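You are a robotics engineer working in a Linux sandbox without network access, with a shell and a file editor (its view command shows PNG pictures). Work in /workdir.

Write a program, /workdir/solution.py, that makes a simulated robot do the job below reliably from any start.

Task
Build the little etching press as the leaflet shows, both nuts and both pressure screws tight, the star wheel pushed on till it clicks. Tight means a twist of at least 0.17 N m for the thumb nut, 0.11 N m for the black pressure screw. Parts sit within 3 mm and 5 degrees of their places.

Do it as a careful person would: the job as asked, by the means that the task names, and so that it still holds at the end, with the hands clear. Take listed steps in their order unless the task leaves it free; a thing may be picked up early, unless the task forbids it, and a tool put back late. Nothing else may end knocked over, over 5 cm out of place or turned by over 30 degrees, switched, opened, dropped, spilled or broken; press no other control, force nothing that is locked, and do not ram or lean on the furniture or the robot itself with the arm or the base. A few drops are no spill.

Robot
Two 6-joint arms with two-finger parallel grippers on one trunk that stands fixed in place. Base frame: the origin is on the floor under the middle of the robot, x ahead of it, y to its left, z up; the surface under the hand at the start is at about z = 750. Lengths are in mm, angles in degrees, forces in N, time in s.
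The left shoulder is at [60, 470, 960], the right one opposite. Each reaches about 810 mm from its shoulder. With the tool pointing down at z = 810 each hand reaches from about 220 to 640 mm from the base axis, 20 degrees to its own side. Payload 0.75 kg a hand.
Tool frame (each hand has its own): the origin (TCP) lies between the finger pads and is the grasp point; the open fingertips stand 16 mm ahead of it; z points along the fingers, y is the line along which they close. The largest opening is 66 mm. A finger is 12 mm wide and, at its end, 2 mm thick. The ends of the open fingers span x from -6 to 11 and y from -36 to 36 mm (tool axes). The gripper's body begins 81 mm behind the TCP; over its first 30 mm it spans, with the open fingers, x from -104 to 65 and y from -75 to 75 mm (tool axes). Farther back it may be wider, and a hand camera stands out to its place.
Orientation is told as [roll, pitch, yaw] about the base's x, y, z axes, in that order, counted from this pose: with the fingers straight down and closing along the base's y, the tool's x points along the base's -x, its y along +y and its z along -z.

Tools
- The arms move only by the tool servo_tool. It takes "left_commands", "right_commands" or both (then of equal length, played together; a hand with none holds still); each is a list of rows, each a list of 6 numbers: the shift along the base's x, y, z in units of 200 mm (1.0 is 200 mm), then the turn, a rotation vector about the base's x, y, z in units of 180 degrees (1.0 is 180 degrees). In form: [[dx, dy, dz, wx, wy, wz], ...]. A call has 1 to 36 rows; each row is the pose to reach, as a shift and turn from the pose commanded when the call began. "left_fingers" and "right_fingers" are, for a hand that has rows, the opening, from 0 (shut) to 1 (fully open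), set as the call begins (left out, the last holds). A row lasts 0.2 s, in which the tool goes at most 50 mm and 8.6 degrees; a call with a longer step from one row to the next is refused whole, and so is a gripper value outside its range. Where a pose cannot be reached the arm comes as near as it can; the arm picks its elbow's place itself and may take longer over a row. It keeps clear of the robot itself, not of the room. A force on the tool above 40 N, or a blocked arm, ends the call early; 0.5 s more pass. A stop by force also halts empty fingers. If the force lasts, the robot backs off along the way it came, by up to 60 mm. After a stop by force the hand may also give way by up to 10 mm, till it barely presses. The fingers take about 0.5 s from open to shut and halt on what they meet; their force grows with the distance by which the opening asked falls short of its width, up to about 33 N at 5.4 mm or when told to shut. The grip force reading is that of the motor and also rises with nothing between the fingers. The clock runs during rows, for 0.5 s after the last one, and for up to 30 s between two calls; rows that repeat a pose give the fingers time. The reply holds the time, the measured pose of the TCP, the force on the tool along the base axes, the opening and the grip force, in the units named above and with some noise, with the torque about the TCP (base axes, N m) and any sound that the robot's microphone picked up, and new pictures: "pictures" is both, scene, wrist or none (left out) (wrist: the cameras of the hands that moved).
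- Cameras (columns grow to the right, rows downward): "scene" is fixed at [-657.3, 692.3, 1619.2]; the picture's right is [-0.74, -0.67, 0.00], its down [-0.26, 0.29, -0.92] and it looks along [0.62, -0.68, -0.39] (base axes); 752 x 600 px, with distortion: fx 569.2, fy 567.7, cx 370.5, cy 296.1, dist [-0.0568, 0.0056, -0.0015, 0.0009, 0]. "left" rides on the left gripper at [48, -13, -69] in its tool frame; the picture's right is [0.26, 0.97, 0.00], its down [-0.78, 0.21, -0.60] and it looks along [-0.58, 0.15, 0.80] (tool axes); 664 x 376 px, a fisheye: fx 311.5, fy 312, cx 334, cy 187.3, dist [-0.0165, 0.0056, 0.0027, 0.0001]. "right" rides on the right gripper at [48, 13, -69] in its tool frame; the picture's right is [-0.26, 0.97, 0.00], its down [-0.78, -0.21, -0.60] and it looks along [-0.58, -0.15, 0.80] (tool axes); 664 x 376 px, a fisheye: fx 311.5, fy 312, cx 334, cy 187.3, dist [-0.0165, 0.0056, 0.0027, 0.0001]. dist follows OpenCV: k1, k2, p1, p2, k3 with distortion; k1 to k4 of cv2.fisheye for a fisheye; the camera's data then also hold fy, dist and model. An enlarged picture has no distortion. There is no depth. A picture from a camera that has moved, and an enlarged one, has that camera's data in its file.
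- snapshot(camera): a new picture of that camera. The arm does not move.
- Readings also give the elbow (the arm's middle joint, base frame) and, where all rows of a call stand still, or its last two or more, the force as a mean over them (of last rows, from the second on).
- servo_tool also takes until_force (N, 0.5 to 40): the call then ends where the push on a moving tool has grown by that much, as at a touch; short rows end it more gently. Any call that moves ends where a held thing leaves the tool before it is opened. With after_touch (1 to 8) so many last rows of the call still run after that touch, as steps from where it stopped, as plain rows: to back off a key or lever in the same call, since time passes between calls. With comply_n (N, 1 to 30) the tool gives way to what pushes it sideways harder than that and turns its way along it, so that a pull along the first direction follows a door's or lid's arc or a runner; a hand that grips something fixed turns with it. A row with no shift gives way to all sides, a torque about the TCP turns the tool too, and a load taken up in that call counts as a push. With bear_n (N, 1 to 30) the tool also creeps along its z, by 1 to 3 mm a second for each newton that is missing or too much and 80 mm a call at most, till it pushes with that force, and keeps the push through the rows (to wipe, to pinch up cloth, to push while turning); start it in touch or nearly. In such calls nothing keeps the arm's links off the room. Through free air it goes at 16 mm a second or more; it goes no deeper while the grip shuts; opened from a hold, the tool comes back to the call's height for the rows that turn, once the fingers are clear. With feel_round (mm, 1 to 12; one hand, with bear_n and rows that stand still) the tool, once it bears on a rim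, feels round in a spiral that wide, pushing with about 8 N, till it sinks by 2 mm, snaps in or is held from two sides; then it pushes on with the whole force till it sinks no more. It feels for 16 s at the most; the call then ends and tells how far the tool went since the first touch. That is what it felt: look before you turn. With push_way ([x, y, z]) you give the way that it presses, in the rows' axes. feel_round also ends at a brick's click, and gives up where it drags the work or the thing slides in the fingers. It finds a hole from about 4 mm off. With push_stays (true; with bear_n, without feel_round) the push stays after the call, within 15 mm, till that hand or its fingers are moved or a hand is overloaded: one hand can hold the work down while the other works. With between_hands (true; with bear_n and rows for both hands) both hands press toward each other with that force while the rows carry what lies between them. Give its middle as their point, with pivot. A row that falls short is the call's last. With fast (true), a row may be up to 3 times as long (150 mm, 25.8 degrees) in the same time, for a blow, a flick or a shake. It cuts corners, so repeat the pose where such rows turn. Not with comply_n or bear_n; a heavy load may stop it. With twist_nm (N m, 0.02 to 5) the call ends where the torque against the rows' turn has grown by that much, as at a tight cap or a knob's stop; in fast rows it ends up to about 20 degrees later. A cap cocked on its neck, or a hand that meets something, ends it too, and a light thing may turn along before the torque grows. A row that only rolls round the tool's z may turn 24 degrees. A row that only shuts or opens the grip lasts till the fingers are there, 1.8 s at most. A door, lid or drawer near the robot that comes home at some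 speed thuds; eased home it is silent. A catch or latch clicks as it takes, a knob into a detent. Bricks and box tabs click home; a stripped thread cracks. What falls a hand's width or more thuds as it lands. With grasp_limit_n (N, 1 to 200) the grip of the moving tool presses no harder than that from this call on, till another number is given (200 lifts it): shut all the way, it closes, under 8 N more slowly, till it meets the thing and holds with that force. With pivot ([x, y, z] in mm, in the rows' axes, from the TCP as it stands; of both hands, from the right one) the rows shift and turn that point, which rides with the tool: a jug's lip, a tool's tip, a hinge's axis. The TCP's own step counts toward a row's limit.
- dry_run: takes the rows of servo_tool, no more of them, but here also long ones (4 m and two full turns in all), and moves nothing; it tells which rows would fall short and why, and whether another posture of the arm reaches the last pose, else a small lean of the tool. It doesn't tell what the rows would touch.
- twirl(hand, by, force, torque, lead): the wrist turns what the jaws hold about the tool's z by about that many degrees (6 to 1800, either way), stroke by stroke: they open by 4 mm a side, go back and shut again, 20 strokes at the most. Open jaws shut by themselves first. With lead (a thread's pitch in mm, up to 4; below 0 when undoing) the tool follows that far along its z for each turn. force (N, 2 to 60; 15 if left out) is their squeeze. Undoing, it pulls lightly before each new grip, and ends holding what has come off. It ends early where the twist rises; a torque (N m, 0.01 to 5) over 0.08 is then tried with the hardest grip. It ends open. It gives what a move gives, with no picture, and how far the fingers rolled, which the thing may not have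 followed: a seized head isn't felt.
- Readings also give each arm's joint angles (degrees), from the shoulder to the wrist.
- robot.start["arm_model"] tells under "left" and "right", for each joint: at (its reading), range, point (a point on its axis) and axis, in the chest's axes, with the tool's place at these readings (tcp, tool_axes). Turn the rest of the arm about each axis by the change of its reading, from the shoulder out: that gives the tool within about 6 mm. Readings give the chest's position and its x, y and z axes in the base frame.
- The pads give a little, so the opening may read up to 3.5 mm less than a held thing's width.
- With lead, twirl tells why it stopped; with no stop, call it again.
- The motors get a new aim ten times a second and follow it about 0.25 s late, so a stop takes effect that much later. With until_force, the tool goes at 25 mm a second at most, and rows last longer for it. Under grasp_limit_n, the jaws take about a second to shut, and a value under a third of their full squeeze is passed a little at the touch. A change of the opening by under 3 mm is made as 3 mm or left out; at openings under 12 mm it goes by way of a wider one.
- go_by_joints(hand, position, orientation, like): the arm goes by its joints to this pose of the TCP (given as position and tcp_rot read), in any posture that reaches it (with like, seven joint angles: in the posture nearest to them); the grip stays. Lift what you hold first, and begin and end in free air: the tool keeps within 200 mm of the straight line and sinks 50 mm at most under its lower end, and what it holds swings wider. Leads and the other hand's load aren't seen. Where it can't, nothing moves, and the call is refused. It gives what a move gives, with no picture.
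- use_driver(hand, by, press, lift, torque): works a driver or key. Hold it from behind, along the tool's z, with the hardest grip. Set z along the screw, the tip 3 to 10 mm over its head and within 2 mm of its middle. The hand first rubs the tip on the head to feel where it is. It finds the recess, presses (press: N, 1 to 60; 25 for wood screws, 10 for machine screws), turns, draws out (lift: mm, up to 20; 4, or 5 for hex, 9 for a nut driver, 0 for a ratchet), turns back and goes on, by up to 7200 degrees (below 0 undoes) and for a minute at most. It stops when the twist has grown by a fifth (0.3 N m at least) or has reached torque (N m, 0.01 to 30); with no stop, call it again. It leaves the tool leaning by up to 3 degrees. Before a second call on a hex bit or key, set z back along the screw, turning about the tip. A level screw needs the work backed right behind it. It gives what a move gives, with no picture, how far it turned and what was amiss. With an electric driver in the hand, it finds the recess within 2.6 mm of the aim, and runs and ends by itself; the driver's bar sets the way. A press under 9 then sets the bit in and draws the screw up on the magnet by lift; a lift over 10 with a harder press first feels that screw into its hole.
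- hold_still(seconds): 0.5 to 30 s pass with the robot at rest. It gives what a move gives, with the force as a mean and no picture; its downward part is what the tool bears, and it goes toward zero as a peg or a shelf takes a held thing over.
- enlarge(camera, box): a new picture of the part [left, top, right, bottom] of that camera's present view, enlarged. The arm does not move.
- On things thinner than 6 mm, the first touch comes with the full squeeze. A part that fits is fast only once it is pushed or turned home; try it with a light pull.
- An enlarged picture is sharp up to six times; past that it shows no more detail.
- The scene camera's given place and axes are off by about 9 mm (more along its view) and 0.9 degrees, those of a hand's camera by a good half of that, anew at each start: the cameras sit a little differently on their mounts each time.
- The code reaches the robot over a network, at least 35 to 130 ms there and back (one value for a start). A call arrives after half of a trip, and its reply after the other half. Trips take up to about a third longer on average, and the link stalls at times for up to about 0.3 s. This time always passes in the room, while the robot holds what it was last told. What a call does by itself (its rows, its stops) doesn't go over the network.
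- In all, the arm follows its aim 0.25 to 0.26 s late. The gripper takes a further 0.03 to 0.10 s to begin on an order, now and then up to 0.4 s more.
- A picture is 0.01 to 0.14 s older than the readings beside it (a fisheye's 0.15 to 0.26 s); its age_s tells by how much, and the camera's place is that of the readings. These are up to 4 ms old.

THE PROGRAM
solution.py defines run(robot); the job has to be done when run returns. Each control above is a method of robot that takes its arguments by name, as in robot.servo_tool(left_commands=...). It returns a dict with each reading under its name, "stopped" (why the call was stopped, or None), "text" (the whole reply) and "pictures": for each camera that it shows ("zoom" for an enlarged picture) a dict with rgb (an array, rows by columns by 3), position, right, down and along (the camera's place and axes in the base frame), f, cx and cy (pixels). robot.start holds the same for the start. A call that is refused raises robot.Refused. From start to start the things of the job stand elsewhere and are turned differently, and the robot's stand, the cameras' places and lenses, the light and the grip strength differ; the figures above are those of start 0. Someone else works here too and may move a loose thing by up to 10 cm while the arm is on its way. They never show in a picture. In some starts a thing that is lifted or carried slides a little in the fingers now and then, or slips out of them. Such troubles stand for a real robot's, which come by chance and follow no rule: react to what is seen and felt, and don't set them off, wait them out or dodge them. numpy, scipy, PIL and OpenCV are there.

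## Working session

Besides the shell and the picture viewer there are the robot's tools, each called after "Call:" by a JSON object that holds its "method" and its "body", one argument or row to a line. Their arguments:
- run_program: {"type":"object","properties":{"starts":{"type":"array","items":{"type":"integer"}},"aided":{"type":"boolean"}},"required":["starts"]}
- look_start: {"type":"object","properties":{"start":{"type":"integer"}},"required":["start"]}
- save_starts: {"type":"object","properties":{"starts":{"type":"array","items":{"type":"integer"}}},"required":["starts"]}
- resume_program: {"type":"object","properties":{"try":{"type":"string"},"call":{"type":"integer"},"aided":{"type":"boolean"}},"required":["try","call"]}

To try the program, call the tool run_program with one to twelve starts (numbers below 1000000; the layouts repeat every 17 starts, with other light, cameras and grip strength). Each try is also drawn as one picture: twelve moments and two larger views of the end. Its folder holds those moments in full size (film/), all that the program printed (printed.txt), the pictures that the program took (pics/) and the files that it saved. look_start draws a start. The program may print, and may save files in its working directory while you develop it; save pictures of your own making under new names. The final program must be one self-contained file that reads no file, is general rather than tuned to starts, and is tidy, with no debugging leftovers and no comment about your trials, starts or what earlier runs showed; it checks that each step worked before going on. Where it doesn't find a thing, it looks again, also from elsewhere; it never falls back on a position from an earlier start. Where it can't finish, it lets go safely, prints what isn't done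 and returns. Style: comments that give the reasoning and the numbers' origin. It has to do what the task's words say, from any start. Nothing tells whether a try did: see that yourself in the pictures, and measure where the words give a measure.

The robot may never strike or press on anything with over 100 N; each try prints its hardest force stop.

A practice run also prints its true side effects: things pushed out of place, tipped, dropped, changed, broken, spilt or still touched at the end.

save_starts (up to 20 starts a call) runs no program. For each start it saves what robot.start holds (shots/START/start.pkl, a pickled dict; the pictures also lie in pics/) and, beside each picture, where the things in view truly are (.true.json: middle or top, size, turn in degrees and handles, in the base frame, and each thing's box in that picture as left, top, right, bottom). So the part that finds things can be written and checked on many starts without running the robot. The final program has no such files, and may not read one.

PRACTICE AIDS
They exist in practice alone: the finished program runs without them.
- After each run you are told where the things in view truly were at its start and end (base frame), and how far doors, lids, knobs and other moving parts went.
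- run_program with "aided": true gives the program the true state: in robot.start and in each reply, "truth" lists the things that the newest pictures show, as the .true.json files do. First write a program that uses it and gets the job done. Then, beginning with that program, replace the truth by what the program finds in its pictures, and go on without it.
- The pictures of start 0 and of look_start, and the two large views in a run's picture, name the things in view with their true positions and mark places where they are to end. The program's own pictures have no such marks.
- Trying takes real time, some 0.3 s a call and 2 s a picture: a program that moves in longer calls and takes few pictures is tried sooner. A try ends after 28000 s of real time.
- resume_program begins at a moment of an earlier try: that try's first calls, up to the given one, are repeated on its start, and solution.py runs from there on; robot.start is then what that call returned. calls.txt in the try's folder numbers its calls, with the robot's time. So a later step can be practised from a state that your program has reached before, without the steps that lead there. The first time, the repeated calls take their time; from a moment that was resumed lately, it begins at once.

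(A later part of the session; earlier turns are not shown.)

```bash
cd /workdir/runs; cat 013_start7/notes.txt 013_start1/notes.txt
```

```text
1| frame 200 0.69 [np.float64(0.81)] 1427 0.95 [-47.85   2.32   3.94  -0.33   0.64   2.17]
1| frame 80 0.72 [np.float64(0.79)] 1405 0.65 [ 7.53 -2.08  2.97  0.23 -0.84 -1.09]
1| frame 80 0.66 [np.float64(0.8)] 1304 0.7 [ 5.5  -4.46  1.89 -0.37 -0.43 -0.21]
1| frame 1 0.65 [np.float64(0.83)] 1365 1.0 [-0.26  3.05  0.94  0.41  0.12 -0.1 ]
1| frame 1 0.68 [np.float64(0.83)] 1362 0.95 [-0.83 -0.04  0.06  0.09  0.14  0.08]
1| frame 1 0.73 [np.float64(0.81)] 1215 0.35 [-1.22 -0.62 -0.32 -0.13  0.08  0.17]
2| frame 1 0.67 [np.float64(0.5)] 1196 0.3 [-0.59 -1.16 -7.27  0.81  0.05 -0.05]
2| frame 1 0.71 [np.float64(0.3)] 1206 0.2 [13.08 -7.84  0.87  1.28 -1.02 -1.37]
2| frame 1 0.71 [np.float64(0.55)] 1219 0.35 [-0.93 -0.63 -4.51  1.98  0.75  0.01]
2| frame 1 0.72 [np.float64(0.5)] 1209 0.3 [-1.03 -2.   -5.28  2.53  0.78 -0.02]
2| frame 1 0.71 [np.float64(0.53)] 1209 0.3 [-0.86 -1.18 -5.27  2.24  0.76 -0.09]
2| frame 1 0.75 [np.float64(0.79)] 997 0.35 [-0.68 -1.12 -0.94 -0.22 -0.    0.06]
2| frame 1 0.6 [np.float64(0.84)] 1286 1.0 [-0.27  0.37  0.39 -0.09 -0.02  0.01]
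2| frame 1 0.65 [np.float64(0.54)] 1067 0.35 [-0.35  0.07 -6.35  2.63 -0.84 -0.06]
2| frame 1 0.72 [np.float64(0.52)] 1158 0.3 [-0.32 -2.03 -4.9   1.82  0.01  0.26]
3| frame 1 0.71 [np.float64(0.46)] 1204 0.3 [-0.64 -1.78 -7.28  1.34  0.38  0.09]
3| frame 1 0.65 [np.float64(0.75)] 1150 0.4 [-0.48 -0.4  -1.02 -0.09  0.15 -0.2 ]
3| right 48.1 6 [-7.49  3.   -8.2  -0.09  0.24  0.13  0.    0.   -0.33 -0.88 -0.7   2.36 -1.76  1.37 -0.32 -0.01 -0.42 -0.22]
3| 67.5
3| frame 200 0.67 [np.float64(0.85)] 1433 1.0 [-16.49   8.79  22.45   5.22  -6.4   -2.63]
4| frame 80 0.75 [np.float64(0.34), np.float64(0.79)] 1377 1.0 [ 3.39 11.97 -3.5   0.65 -0.39  0.65]
4| frame 80 0.67 [np.float64(0.84)] 1431 1.0 [ 1.01 -1.8   1.74 -0.02 -0.03 -0.01]
4| frame 1 0.62 [np.float64(0.85)] 1361 1.0 [ 1.4  -2.91  0.55 -0.09  0.06  0.04]
4| frame 1 0.64 [np.float64(0.74)] 1145 0.95 [-1.27  1.63 -0.19  0.69 -0.27 -0.12]
4| frame 1 0.7 [np.float64(0.84)] 1412 1.0 [ 1.03 -1.2  -0.24 -0.03 -0.06 -0.34]
4| frame 1 0.63 [np.float64(0.78)] 1321 1.0 [-0.09  1.46  0.02  0.12 -0.03  0.23]
4| frame 1 0.65 [np.float64(0.74)] 1214 1.0 [-1.52  0.56  0.59  0.21 -0.02 -0.2 ]
4| left 102.2 8 [24.13 15.44 -8.81 -0.38  0.    2.69  0.   -0.14  0.02 -7.89 -1.24 -0.55  3.   -0.1   2.9   0.21  0.04 -0.03]
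5| 122.5
1| frame 200 0.72 [np.float64(0.81)] 1403 0.95 [83.01 33.52  1.14 -0.59 -1.46 -2.47]
1| frame 80 0.76 [np.float64(0.83)] 1365 0.55 [-30.89  22.8    5.29   0.53   0.64   0.68]
1| frame 80 0.67 [np.float64(0.84)] 1304 0.9 [11.59 -2.71  7.64 -0.24 -0.49 -0.02]
1| frame 1 0.66 [np.float64(0.85)] 1398 1.0 [-0.25  0.47  0.25  0.05 -0.12  0.05]
1| frame 1 0.61 [np.float64(0.84)] 1392 1.0 [ 0.63  1.91  1.56  0.35 -0.    0.28]
1| frame 1 0.61 [np.float64(0.84)] 1345 1.0 [-2.21 -0.46 -1.56  0.36  0.36  0.06]
1| frame 1 0.62 [np.float64(0.83)] 1276 0.65 [-3.53  3.04  1.31  0.52  0.45  0.47]
2| frame 1 0.61 [np.float64(0.84)] 1353 0.65 [ 0.65  2.39  1.78 -0.18 -0.15  0.51]
2| right 27.2 8 [ 22.81 -19.35  -7.68  -0.36   0.89  -0.45  -0.    -0.64  -0.41   1.07  -0.65  -2.58   4.34  -0.02 -21.03   0.11  -0.2   -0.28]
2| dry run refuses [ 50.49  59.04  24.93  14.15 105.07  42.07]
2| dry run refuses [ 48.77  55.59  30.74  16.16 102.26  38.64]
2| dry run refuses [41.65 55.39 35.99 27.04 98.14 41.69]
2| dry run refuses [ 45.74  59.89  27.35  22.39 100.57  54.38]
2| dry run refuses [42.3  51.59 42.82 25.68 93.62 38.05]
2| dry run refuses [41.66 55.95 38.28 24.63 97.58 23.88]
2| dry run refuses [43.34 52.51 41.35 21.63 96.25 22.77]
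2| dry run refuses [ 52.75  61.32  17.36  11.95 110.33  45.4 ]
2| no view -170 -70.0
2| dry run refuses [41.63 61.53 21.37  3.42 89.28 20.73]
2| dry run refuses [37.69 52.34 36.75 10.81 81.24 18.71]
2| dry run refuses [36.89 52.39 38.11 12.85 79.1  20.89]
2| dry run refuses [31.22 56.23 33.69 24.8  80.91 29.15]
2| dry run refuses [45.4  64.05 20.09  0.17 83.92 47.57]
2| dry run refuses [30.06 59.06 28.79 29.19 81.39 45.83]
2| dry run refuses [31.98 53.92 40.72 25.23 73.51 31.53]
2| dry run refuses [26.92 61.27 25.04 26.11 90.92  3.52]
2| no view 40 -70.0
2| dry run refuses [28.16 51.81 37.26  5.82 92.61 16.63]
2| dry run refuses [28.58 53.07 33.71  3.61 96.46  9.03]
2| dry run refuses [35.6  40.75 57.44 -4.69 77.95 21.57]
2| dry run refuses [29.85 46.37 43.21  1.42 91.71  6.42]
2| dry run refuses [22.71 48.92 45.54 13.47 86.23  9.78]
2| dry run refuses [24.47 53.09 34.41 14.69 93.11 33.17]
2| 44.6
2| frame 200 0.63 [np.float64(0.8)] 1279 0.75 [49.33 47.6  10.21 -1.58 -0.24  2.59]
2| frame 80 0.67 [np.float64(0.77)] 1282 1.0 [ 6.68 -5.33  1.43  0.33  1.12  1.08]
2| frame 80 0.66 [np.float64(0.84)] 1377 1.0 [ 1.01 -1.05  3.02  0.09 -0.53  0.37]
3| frame 1 0.64 [np.float64(0.83)] 1376 0.95 [-4.85  2.83 -4.77 -0.42  0.03  0.28]
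3| frame 1 0.65 [np.float64(0.74)] 1193 1.0 [ 0.32  3.18 -3.21  0.56 -0.11  0.11]
3| dry run refuses [-68.66  68.08  22.23  53.27 104.25  28.58]
3| dry run refuses [-66.46  61.64  33.71  55.82  93.75  52.4 ]
3| dry run refuses [-62.48  65.56  23.33  43.19  99.11  24.19]
3| dry run refuses [-67.43  34.7   79.54  63.87  68.57  41.07]
3| dry run refuses [-66.14  41.95  61.17  49.1   81.93  28.57]
3| dry run refuses [-67.5   52.53  50.73  60.68  83.06  62.28]
3| frame 1 0.63 [np.float64(0.8)] 1402 0.95 [ 0.21  1.25  0.56  0.05 -0.36 -0.69]
3| dry run refuses [-72.08  64.04  31.7   55.62 103.16  22.87]
3| frame 1 0.67 [np.float64(0.82)] 1383 0.95 [-0.96 -0.09 -1.42  0.06  0.23 -0.29]
3| dry run refuses [-69.52  70.19  18.15  52.21 107.26  21.03]
3| dry run refuses [-62.14  58.61  40.05  46.38  87.33  28.39]
3| dry run refuses [-63.33  35.59  66.94  44.94  76.66  30.07]
3| dry run refuses [-62.15  27.48  82.41  51.75  63.5   33.81]
3| dry run refuses [-62.52  44.72  50.45  42.83  86.39  38.52]
3| dry run refuses [-65.66  30.15  87.2   60.4   63.08  19.58]
3| dry run refuses [-70.05  31.73  93.19  71.61  65.51  13.53]
3| frame 1 0.61 [np.float64(0.84)] 1391 1.0 [-1.24 -0.09  0.91  0.43  0.32 -0.49]
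3| frame 1 0.65 [np.float64(0.83)] 1380 1.0 [0.05 0.53 0.51 0.25 0.06 0.19]
3| left 74.9 9 [  1.58  -2.77 -10.86   0.4    0.43  -0.2   -0.    -0.77   0.08   0.14   1.87   2.19  -0.1    4.49   2.48  -0.43   0.21   0.22]
4| 92.8
```

```bash
cd /workdir; ls -la src dev; wc -l src/*
```

```text
dev:
total 392
drwxr-xr-x 3 agent agent   4096 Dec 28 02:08 .
drwxr-xr-x 8 agent agent   4096 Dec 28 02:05 ..
drwxr-xr-x 2 agent agent   4096 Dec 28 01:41 __pycache__
-rw-r--r-- 1 agent agent    409 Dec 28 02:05 build.py
-rw-r--r-- 1 agent agent   9821 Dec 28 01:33 core.py
-rw-r--r-- 1 agent agent   2470 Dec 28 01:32 dv.py
-rw-r--r-- 1 agent agent    292 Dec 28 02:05 err7left.pkl
-rw-r--r-- 1 agent agent    292 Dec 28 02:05 err7right.pkl
-rw-r--r-- 1 agent agent   2378 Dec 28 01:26 ex.py
-rw-r--r-- 1 agent agent   1789 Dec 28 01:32 f1.py
-rw-r--r-- 1 agent agent    725 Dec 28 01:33 f2.py
-rw-r--r-- 1 agent agent   1126 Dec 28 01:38 g1.py
-rw-r--r-- 1 agent agent   3152 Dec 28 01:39 g2.py
-rw-r--r-- 1 agent agent   1609 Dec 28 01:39 g3.py
-rw-r--r-- 1 agent agent 118723 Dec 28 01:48 k1.pkl
-rw-r--r-- 1 agent agent    930 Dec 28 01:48 k1.py
-rw-r--r-- 1 agent agent 118757 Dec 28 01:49 k2.pkl
-rw-r--r-- 1 agent agent   1250 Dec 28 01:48 k2.py
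-rw-r--r-- 1 agent agent   2177 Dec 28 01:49 k3.py
-rw-r--r-- 1 agent agent   1384 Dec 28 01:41 kin.py
-rw-r--r-- 1 agent agent    849 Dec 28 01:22 kin0.py
-rw-r--r-- 1 agent agent  49747 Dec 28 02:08 lib.py
-rw-r--r-- 1 agent agent    785 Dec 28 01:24 mos.py
-rw-r--r-- 1 agent agent   4137 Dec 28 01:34 p1.py
-rw-r--r-- 1 agent agent   1350 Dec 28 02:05 t1.py
-rw-r--r-- 1 agent agent   1488 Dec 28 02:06 t2.py
-rw-r--r-- 1 agent agent   1152 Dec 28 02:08 x_survey.py

src:
total 68
drwxr-xr-x 2 agent agent  4096 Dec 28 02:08 .
drwxr-xr-x 8 agent agent  4096 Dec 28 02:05 ..
-rw-r--r-- 1 agent agent   327 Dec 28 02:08 05_dev.py
-rw-r--r-- 1 agent agent  7734 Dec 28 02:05 10_geometry.py
-rw-r--r-- 1 agent agent 10052 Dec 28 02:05 20_pictures.py
-rw-r--r-- 1 agent agent  9814 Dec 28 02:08 30_models.py
-rw-r--r-- 1 agent agent 10780 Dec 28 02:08 40_arm.py
-rw-r--r-- 1 agent agent 11040 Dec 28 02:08 50_site.py
    5 src/05_dev.py
  179 src/10_geometry.py
  182 src/20_pictures.py
  177 src/30_models.py
  209 src/40_arm.py
  210 src/50_site.py
  962 total
```

```bash
cd /workdir; cat src/00* src/05_dev.py src/10_geometry.py src/20_pictures.py 2>/dev/null
```

```text
import pickle, time, os  # DEV
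def note(*a):  # DEV
    import numpy  # DEV
    with numpy.printoptions(precision=2, suppress=True, linewidth=200), open('notes.txt', 'a') as f:  # DEV
        print('%.0f|' % time.process_time(), *[round(float(x), 2) if isinstance(x, (float, numpy.floating)) else x for x in a], file=f)  # DEV
import numpy as np
import cv2
from scipy.ndimage import gaussian_filter1d
from scipy.spatial import ConvexHull
from scipy.spatial.transform import Rotation

cv2.setNumThreads(1)

# ---------------------------------------------------------------------------------------------
# Poses are 4 x 4 matrices, in mm and degrees; most helpers also take stacks of them.
# ---------------------------------------------------------------------------------------------
X, Y, Z = np.eye(3)
SAME = np.eye(4)


def length(v):
    return np.linalg.norm(v, axis=-1)


def unit(v):
    v = np.asarray(v, float)
    return v / np.maximum(length(v), 1e-12)[..., None]


def pose(p=(0, 0, 0), R=np.eye(3)):
    p, R = np.asarray(p, float), np.asarray(R, float)
    T = np.zeros(np.broadcast_shapes(p.shape[:-1], R.shape[:-2]) + (4, 4))
    T[..., :3, :3], T[..., :3, 3], T[..., 3, 3] = R, p, 1
    return T


def turn(axis, degrees):
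    K = np.cross(np.eye(3), unit(axis)[..., None, :])
    a = np.radians(degrees)[..., None, None]
    return pose(R=np.eye(3) + np.sin(a) * K + (1 - np.cos(a)) * K @ K)


def inv(T):
    R = np.swapaxes(T[..., :3, :3], -1, -2)
    return pose(-(R @ T[..., :3, 3:])[..., 0], R)


def at(T, P):
    """The points P, given in the axes of T."""
    P = np.asarray(P, float)
    if P.ndim == 1:
        return T[..., :3, :3] @ P + T[..., :3, 3]
    return P @ np.swapaxes(T[..., :3, :3], -1, -2) + T[..., None, :3, 3]


def step(x):
    """The pose of six numbers: a shift and a rotation vector."""
    x = np.asarray(x, float)
    return pose(x[..., :3]) @ turn(x[..., 3:], length(x[..., 3:]))


def as_step(T):
    w = Rotation.from_matrix(T[..., :3, :3].reshape(-1, 3, 3)).as_rotvec(degrees=True)
    return np.concatenate([T[..., :3, 3], w.reshape(T.shape[:-2] + (3,))], -1)


def angle(a, b):
    return np.degrees(np.arccos(np.clip((unit(a) * unit(b)).sum(-1), -1, 1)))


def between(a, b, pitch):
    """Points from a to b, both included, at most pitch apart."""
    a, b = np.asarray(a, float), np.asarray(b, float)
    return np.linspace(a, b, int(length(b - a) / pitch) + 2)


# ---------------------------------------------------------------------------------------------
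# Solid models, built of convex pieces.
# ---------------------------------------------------------------------------------------------
def loft(bottom, top):
    """The corners and edges of the solid between two outlines."""
    n = len(bottom)
    edges = [e for i in range(n) for e in ((i, (i + 1) % n), (n + i, n + (i + 1) % n), (i, n + i))]
    return np.vstack([bottom, top]).astype(float), edges


def prism(outline, axis, lo, hi):
    outline = np.array(outline, float)
    return loft(np.insert(outline, axis, lo, 1), np.insert(outline, axis, hi, 1))


def box(x0, x1, y0, y1, z0, z1):
    return prism([(x0, y0), (x1, y0), (x1, y1), (x0, y1)], 2, z0, z1)


def lathe(profile, T=SAME):
    """The cones of a turned part from its (z, radius) profile."""
    return [(T, *a, *b) for a, b in zip(profile, profile[1:]) if b[0] > a[0]]


def circle(centre, r, n, T=SAME):
    a = np.arange(n) * 2 * np.pi / n
    out = np.c_[np.cos(a), np.sin(a), 0 * a]
    return at(T, centre + r * out), np.cross(Z, out) @ T[:3, :3].T


class Shape:
    """A solid that can tell what it hides and which of its edges an eye sees."""
    SKEW = np.array([.36, .48, .8])     # any direction that no edge has

    def __init__(self, prisms=(), cones=(), balls=(), rings=(), lines=(), pitch=1.0):
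        self.cones, self.balls, self.pitch = cones, balls, pitch
        self.bodies = [V for V, _ in prisms]
        self.bodies += [np.vstack([circle(z0 * Z, r0, 16, T)[0], circle(z1 * Z, r1, 16, T)[0]])
                        for T, z0, r0, z1, r1 in cones]
        self.bodies += [np.vstack([circle(c + r * np.sin(a) * Z, r * np.cos(a), 8)[0]
                                   for a in (-1.2, -.45, .45, 1.2)]) for c, r in balls]
        self.corners = np.vstack(self.bodies)
        self.middle = (self.corners.min(0) + self.corners.max(0)) / 2
        self.radius = length(self.corners - self.middle).max()
        planes = [np.unique(ConvexHull(V).equations.round(6), axis=0) for V in self.bodies]
        self.planes = np.vstack(planes).astype(np.float32)
        self.first = np.cumsum([0] + [len(p) for p in planes[:-1]])

        pieces = [self.line(V[i], V[j]) for V, edges in prisms for i, j in edges]
        if pieces:
            # Where two pieces meet flush, half or all of a small ring round the seam is solid: no edge.
            P, D = map(np.vstack, zip(*pieces))
            u = unit(np.cross(D, self.SKEW))
            solid = sum(self.holds(P + .15 * (np.cos(a) * u + np.sin(a) * np.cross(D, u))).astype(int)
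                        for a in np.arange(24) * np.pi / 12 + .05)
            keep = (np.abs(solid - 12) > 1) & (solid < 23)
            pieces = [(P[keep], D[keep])]
        pieces += [self.line(*np.array(ends, float)) for ends in lines]
        rims = {(id(T), z, r): (z * Z, r, T) for T, z0, r0, z1, r1 in cones for z, r in ((z0, r0), (z1, r1))}
        for centre, r, T in list(rims.values()) + [(np.array(c, float), r, SAME) for c, r in rings]:
            pieces.append(circle(centre, r, max(int(2 * np.pi * r / pitch), 12), T))
        self.P, self.D = map(np.vstack, zip(*pieces))
        self.sketches = {}

    def line(self, a, b):
        n = max(int(round(length(b - a) / self.pitch)), 1)
        return a + np.outer((np.arange(n) + .5) / n, b - a), np.tile(unit(b - a), (n, 1))

    def holds(self, P, grow=0.):
        heights = P.astype(np.float32) @ self.planes[:, :3].T + self.planes[:, 3]
        return (np.maximum.reduceat(heights, self.first, axis=1) < grow).any(1)

    def hides(self, P, eye, grow=-.08):
        """Which lines of sight from the eye to the points P pass through the solid."""
        normals, offsets = self.planes[:, :3], self.planes[:, 3] - np.float32(grow)
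        s, e = P.astype(np.float32) @ normals.T + offsets, normals @ eye.astype(np.float32) + offsets
        with np.errstate(divide='ignore', invalid='ignore'):
            t = s / (s - e)
        enter = np.maximum.reduceat(np.where(s > 0, np.where(e > 0, 2, t), 0), self.first, axis=1)
        leave = np.minimum.reduceat(np.where((s <= 0) & (e > 0), t, 1), self.first, axis=1)
        return (enter < leave).any(1)

    def edges(self, eye):
        """Points and directions of the edges and outlines that the eye sees."""
        pieces = [(self.P, self.D)]
        for T, z0, r0, z1, r1 in self.cones:
            e = at(inv(T), eye)
            c = (r0 + (r1 - r0) / (z1 - z0) * (e[2] - z0)) / max(np.hypot(e[0], e[1]), 1e-6)
            if abs(c) < .98:
                for a in np.arctan2(e[1], e[0]) + np.arccos(c) * np.array([1, -1]):
                    out = np.array([np.cos(a), np.sin(a), 0])
                    pieces.append(self.line(*at(T, [r0 * out + z0 * Z, r1 * out + z1 * Z])))
        for c, r in self.balls:
            w, k = unit(eye - c), r / length(eye - c)
            u = unit(np.cross(w, self.SKEW))
            pieces.append(circle(r * k * Z, r * np.sqrt(1 - k * k), 24, pose(c, np.c_[u, np.cross(w, u), w])))
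        P, D = map(np.vstack, zip(*pieces))
        seen = ~self.hides(P, eye)
        return P[seen], D[seen]

    def sketch(self, eye):
        """Some 70 of those edge points, kept for directions about 12 degrees apart: for quick searches."""
        key = tuple(np.round(unit(eye - self.middle) * 5).astype(int))
        if key not in self.sketches:
            P, D = self.edges(self.middle + 250 * unit(np.array(key) + .1))
            pick = np.linspace(0, len(P) - 1, 70).astype(int)
            self.sketches[key] = P[pick], D[pick]
        return self.sketches[key]


# ---------------------------------------------------------------------------------------------
# Pictures, and fitting a model's edges to them.
# ---------------------------------------------------------------------------------------------
class Picture:
    """A hand camera's picture. Whoever takes it adds q (the joints) and camera (its pose)."""

    def __init__(self, data):
        self.rgb = np.asarray(data['rgb'])
        self.size = np.array(self.rgb.shape[1::-1])
        self.f = np.array([data['f'], data.get('fy', data['f'])])
        self.centre = np.array([data['cx'], data['cy']]) - .5       # pixel middles lie at halves
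        self.bend = np.r_[data['dist'][3::-1], 1] if data.get('model') == 'fisheye' else None
        U, _, Vt = np.linalg.svd(np.c_[data['right'], data['down'], data['along']])
        self.told = pose(data['position'], U @ Vt)
        self.q = self.camera = self.fingers = None
        self.kept = {}

    def project(self, P):
        """Pixels of points given in the camera's axes."""
        if self.bend is None:
            return self.centre + self.f * P[..., :2] / np.maximum(P[..., 2:], 1e-3)
        r = np.maximum(length(P[..., :2]), 1e-9)
        a = np.minimum(np.arctan2(r, P[..., 2]), 1.5)
        return self.centre + self.f * P[..., :2] * (a * np.polyval(self.bend, a * a) / r)[..., None]

    def rays(self, uv):
        m = (np.asarray(uv, float) - self.centre) / self.f
        if self.bend is None:
            return unit(np.concatenate([m, np.ones_like(m[..., :1])], -1))
        a = d = np.maximum(length(m), 1e-9)[..., None]
        for _ in range(6):
            a = d / np.polyval(self.bend, a * a)
        return np.concatenate([m / d * np.sin(a), np.cos(a)], -1)

    def pixels(self, P):
        return self.project(at(inv(self.camera), P))

    def on_plane(self, uv, z):
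        """Where the pixels' rays meet the level z."""
        eye, rays = self.camera[:3, 3], self.rays(uv) @ self.camera[:3, :3].T
        return eye + rays * ((z - eye[2]) / np.minimum(rays[..., 2], -.05))[..., None]

    def shows(self, uv, margin=4):
        """Which pixels lie in the picture and are not behind the hand's own fingers."""
        inside = (uv > margin).all(-1) & (uv < self.size - 1 - margin).all(-1)
        if self.fingers is None:
            return inside
        return inside & ~self.sample(self.fingers, uv)

    def sample(self, layer, uv):
        u, v = np.moveaxis(np.clip(uv + .5, 0, self.size - 1).astype(int), -1, 0)
        return layer[v, u]

    def blurred(self, scale):
        if scale not in self.kept:
            self.kept[scale] = cv2.GaussianBlur(self.rgb.astype(np.float32), (0, 0), .6 * scale)
        return self.kept[scale]

    def colour(self, name):
        """A mask of the pixels of that colour. The bounds are wide, as each camera has its own cast."""
        if name not in self.kept:
            hue, saturation, value = cv2.split(cv2.cvtColor(self.blurred(1) / 255, cv2.COLOR_RGB2HSV))
            bright = np.percentile(value[::4, ::4], 80)
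            lit = value > .12 * bright
            mask = {'green': lambda: (abs(hue - 150) < 40) & (saturation > .2) & lit,
                    'red': lambda: (abs(hue - 182) > 164) & (saturation > .45) & lit,
                    'brass': lambda: (abs(hue - 43) < 21) & (saturation > .55) & lit,
                    'wood': lambda: (abs(hue - 30) < 12) & (saturation > .35) & lit,
                    'black': lambda: (value < .5 * bright) & ((saturation < .3) | ~lit),
                    'pale': lambda: (saturation < .35) & lit}[name]()
            self.kept[name] = mask if self.fingers is None else mask & ~self.fingers
        return self.kept[name]

    def edge_maps(self, scale):
        """For eight directions, how clear an edge of that direction lies within a pixel; the picture
        is shrunk by scale. Edges across the direction count against it, so that clutter scores low."""
        if ('edges', scale) not in self.kept:
            small = cv2.resize(self.rgb, None, fx=1 / scale, fy=1 / scale, interpolation=cv2.INTER_AREA)
            small = cv2.GaussianBlur(small.astype(np.float32), (0, 0), .6)
            gx, gy = (cv2.Sobel(small, -1, *order, scale=1 / 8) for order in ((1, 0), (0, 1)))
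            xx, yy, xy = (gx * gx).sum(2), (gy * gy).sum(2), (gx * gy).sum(2)
            contrast = (xx + yy) / (small.mean(2) + 25) ** 2
            strength = contrast / (contrast + .05 ** 2)
            twice = np.arctan2(2 * xy, xx - yy)
            if self.fingers is not None:
                strength *= cv2.resize(self.fingers.astype(np.uint8), small.shape[1::-1]) == 0
            maps = np.array([cv2.dilate(strength * np.maximum(np.cos(twice - k * np.pi / 4), 0) ** 3,
                                        np.ones((3, 3))) for k in range(8)])
            self.kept['edges', scale] = (maps - .3 * np.roll(maps, 4, 0)).astype(np.float16)
        return self.kept['edges', scale]

    def edges_across(self, uv, normal, reach):
        """Where the picture has edges along each normal within reach pixels, and how clear (0 to 1)."""
        scale = max(1, int(reach / 8))
        n = int(np.ceil(reach / scale)) + 3
        d, along = np.arange(-n, n + 1) * scale, normal[:, ::-1] * [1, -1]
        profile = 0
        for t in (-3, -1.5, 0, 1.5, 3):
            m = (uv[:, None] + t * scale ** .5 * along[:, None] + d[:, None] * normal[:, None]).astype(np.float32)
            profile += cv2.remap(self.blurred(scale), m[..., 0], m[..., 1], cv2.INTER_LINEAR,
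                                 borderMode=cv2.BORDER_REPLICATE) / 5
        slope = length(gaussian_filter1d(profile, .8, axis=1, order=1))
        a, b, c = slope[:, 2:-4], slope[:, 3:-3], slope[:, 4:-2]
        peak = (b > a) & (b >= c)
        where = d[3:-3] + scale * np.where(peak, .5 * (a - c) / np.minimum(a - 2 * b + c, -1e-9), 0)
        contrast = (b / (profile[:, 3:-3].mean(2) + 25)) ** 2
        return where, np.where(peak, contrast / (contrast + .03 ** 2), 0)


def seen_edges(shape, T, picture, blockers=()):
    """The model's edge points that the picture should show, their pixels and the edges' normals there."""
    Tc = inv(picture.camera) @ T
    P, D = shape.edges(inv(Tc)[:3, 3])
    uv = picture.project(at(Tc, P))
    along = picture.project(at(Tc, P + D)) - uv
    seen = picture.shows(uv) & (length(along) > .25 * picture.f[0] / length(at(Tc, P)))
    for other, place in blockers:
        if seen.any():
            seen[seen] = ~other.hides(at(inv(place) @ T, P[seen]), at(inv(place), picture.camera[:3, 3]))
    return P[seen], uv[seen], unit(along[seen])[:, ::-1] * [1, -1]


class Fit:
    """The pose T near the given one at which the model's edges lie on those of the pictures.

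    doubt holds the standard deviations of the given pose, in the model's axes. The search begins
    `span` mm to both sides of each edge and narrows to 3 pixels. score is the mean clearness of the
    edges found within about a pixel: over 0.5 for the right thing, about 0.25 for anything else."""

    def __init__(self, shape, T, pictures, doubt, span, blockers=(), expected=None):
        self.T, self.score, self.count = T, 0, 0
        expected = T if expected is None else expected
        self.weight = prior = np.diag(1 / np.square(np.array(doubt, float)))
        picture = pictures[-1]
        reach = min(span * picture.f[0] / length(at(T, shape.middle) - picture.camera[:3, 3]), 48)
        for reach in np.geomspace(max(reach, 4), 3, int(np.log(max(reach, 4) / 3) / .4) + 2):
            rows = []
            for picture in pictures:
                P, uv, normal = seen_edges(shape, self.T, picture, blockers)
                if len(P):
                    moved = picture.project(at(inv(picture.camera) @ self.T @ step(np.eye(6) * .01), P))
                    rows.append((((moved - uv) * normal).sum(2).T / .01, *picture.edges_across(uv, normal, reach)))
            if not rows:
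                self.score = self.count = 0
                return
            J, where, clear = map(np.concatenate, zip(*rows))
            off, x, i = as_step(inv(expected) @ self.T), np.zeros(6), np.arange(len(J))
            for spread in reach * np.array([.7, .6, .5, .42, .35, .3, .3]):
                pull = clear * np.exp(-.5 * ((where - (J @ x)[:, None]) / spread) ** 2)
                best = pull.argmax(1)
                weighted = J.T * pull[i, best] / (2 * spread) ** 2
                self.weight = prior + weighted @ J
                x = np.linalg.solve(self.weight, weighted @ where[i, best] - prior @ off)
            self.T = self.T @ step(x)
            self.score = (clear * np.exp(-.5 * ((where - (J @ x)[:, None]) / 1.2) ** 2)).max(1).mean()
            self.count = len(J)


def slide(shape, poses, picture, within):
    """Slides the sketch of each pose over the picture by up to `within` mm. Gives the best score
    for each pose and the pixel at which the model's middle then lies."""
    Tc = inv(picture.camera) @ poses
    middle = at(Tc, shape.middle)
    per_mm = picture.f[0] / np.median(length(middle))
    scale = max(1, int(round(shape.radius * per_mm / 24)))
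    maps = picture.edge_maps(scale)
    P, D = map(np.array, zip(*[shape.sketch(eye) for eye in inv(Tc)[:, :3, 3]]))
    uv = picture.project(at(Tc, P))
    along = picture.project(at(Tc, P + D)) - uv
    direction = np.round(np.arctan2(-along[..., 0], along[..., 1]) * 8 / np.pi).astype(int) % 8
    n = int(within * per_mm / scale / 2) + 1
    shifts = 2 * (np.indices((2 * n + 1, 2 * n + 1)).reshape(2, -1).T - n)
    spots = np.round((uv + .5) / scale - .5).astype(np.int32)
    scores, best = [], []
    for k, (u, v) in zip(direction, np.swapaxes(spots, 1, 2)):
        score = maps[k, np.clip(v + shifts[:, 1:], 0, maps.shape[1] - 1),
                     np.clip(u + shifts[:, :1], 0, maps.shape[2] - 1)].mean(1, dtype=np.float32)
        scores.append(score.max())
        best.append(shifts[score.argmax()])
    return np.array(scores), picture.project(middle) + scale * np.array(best)
```

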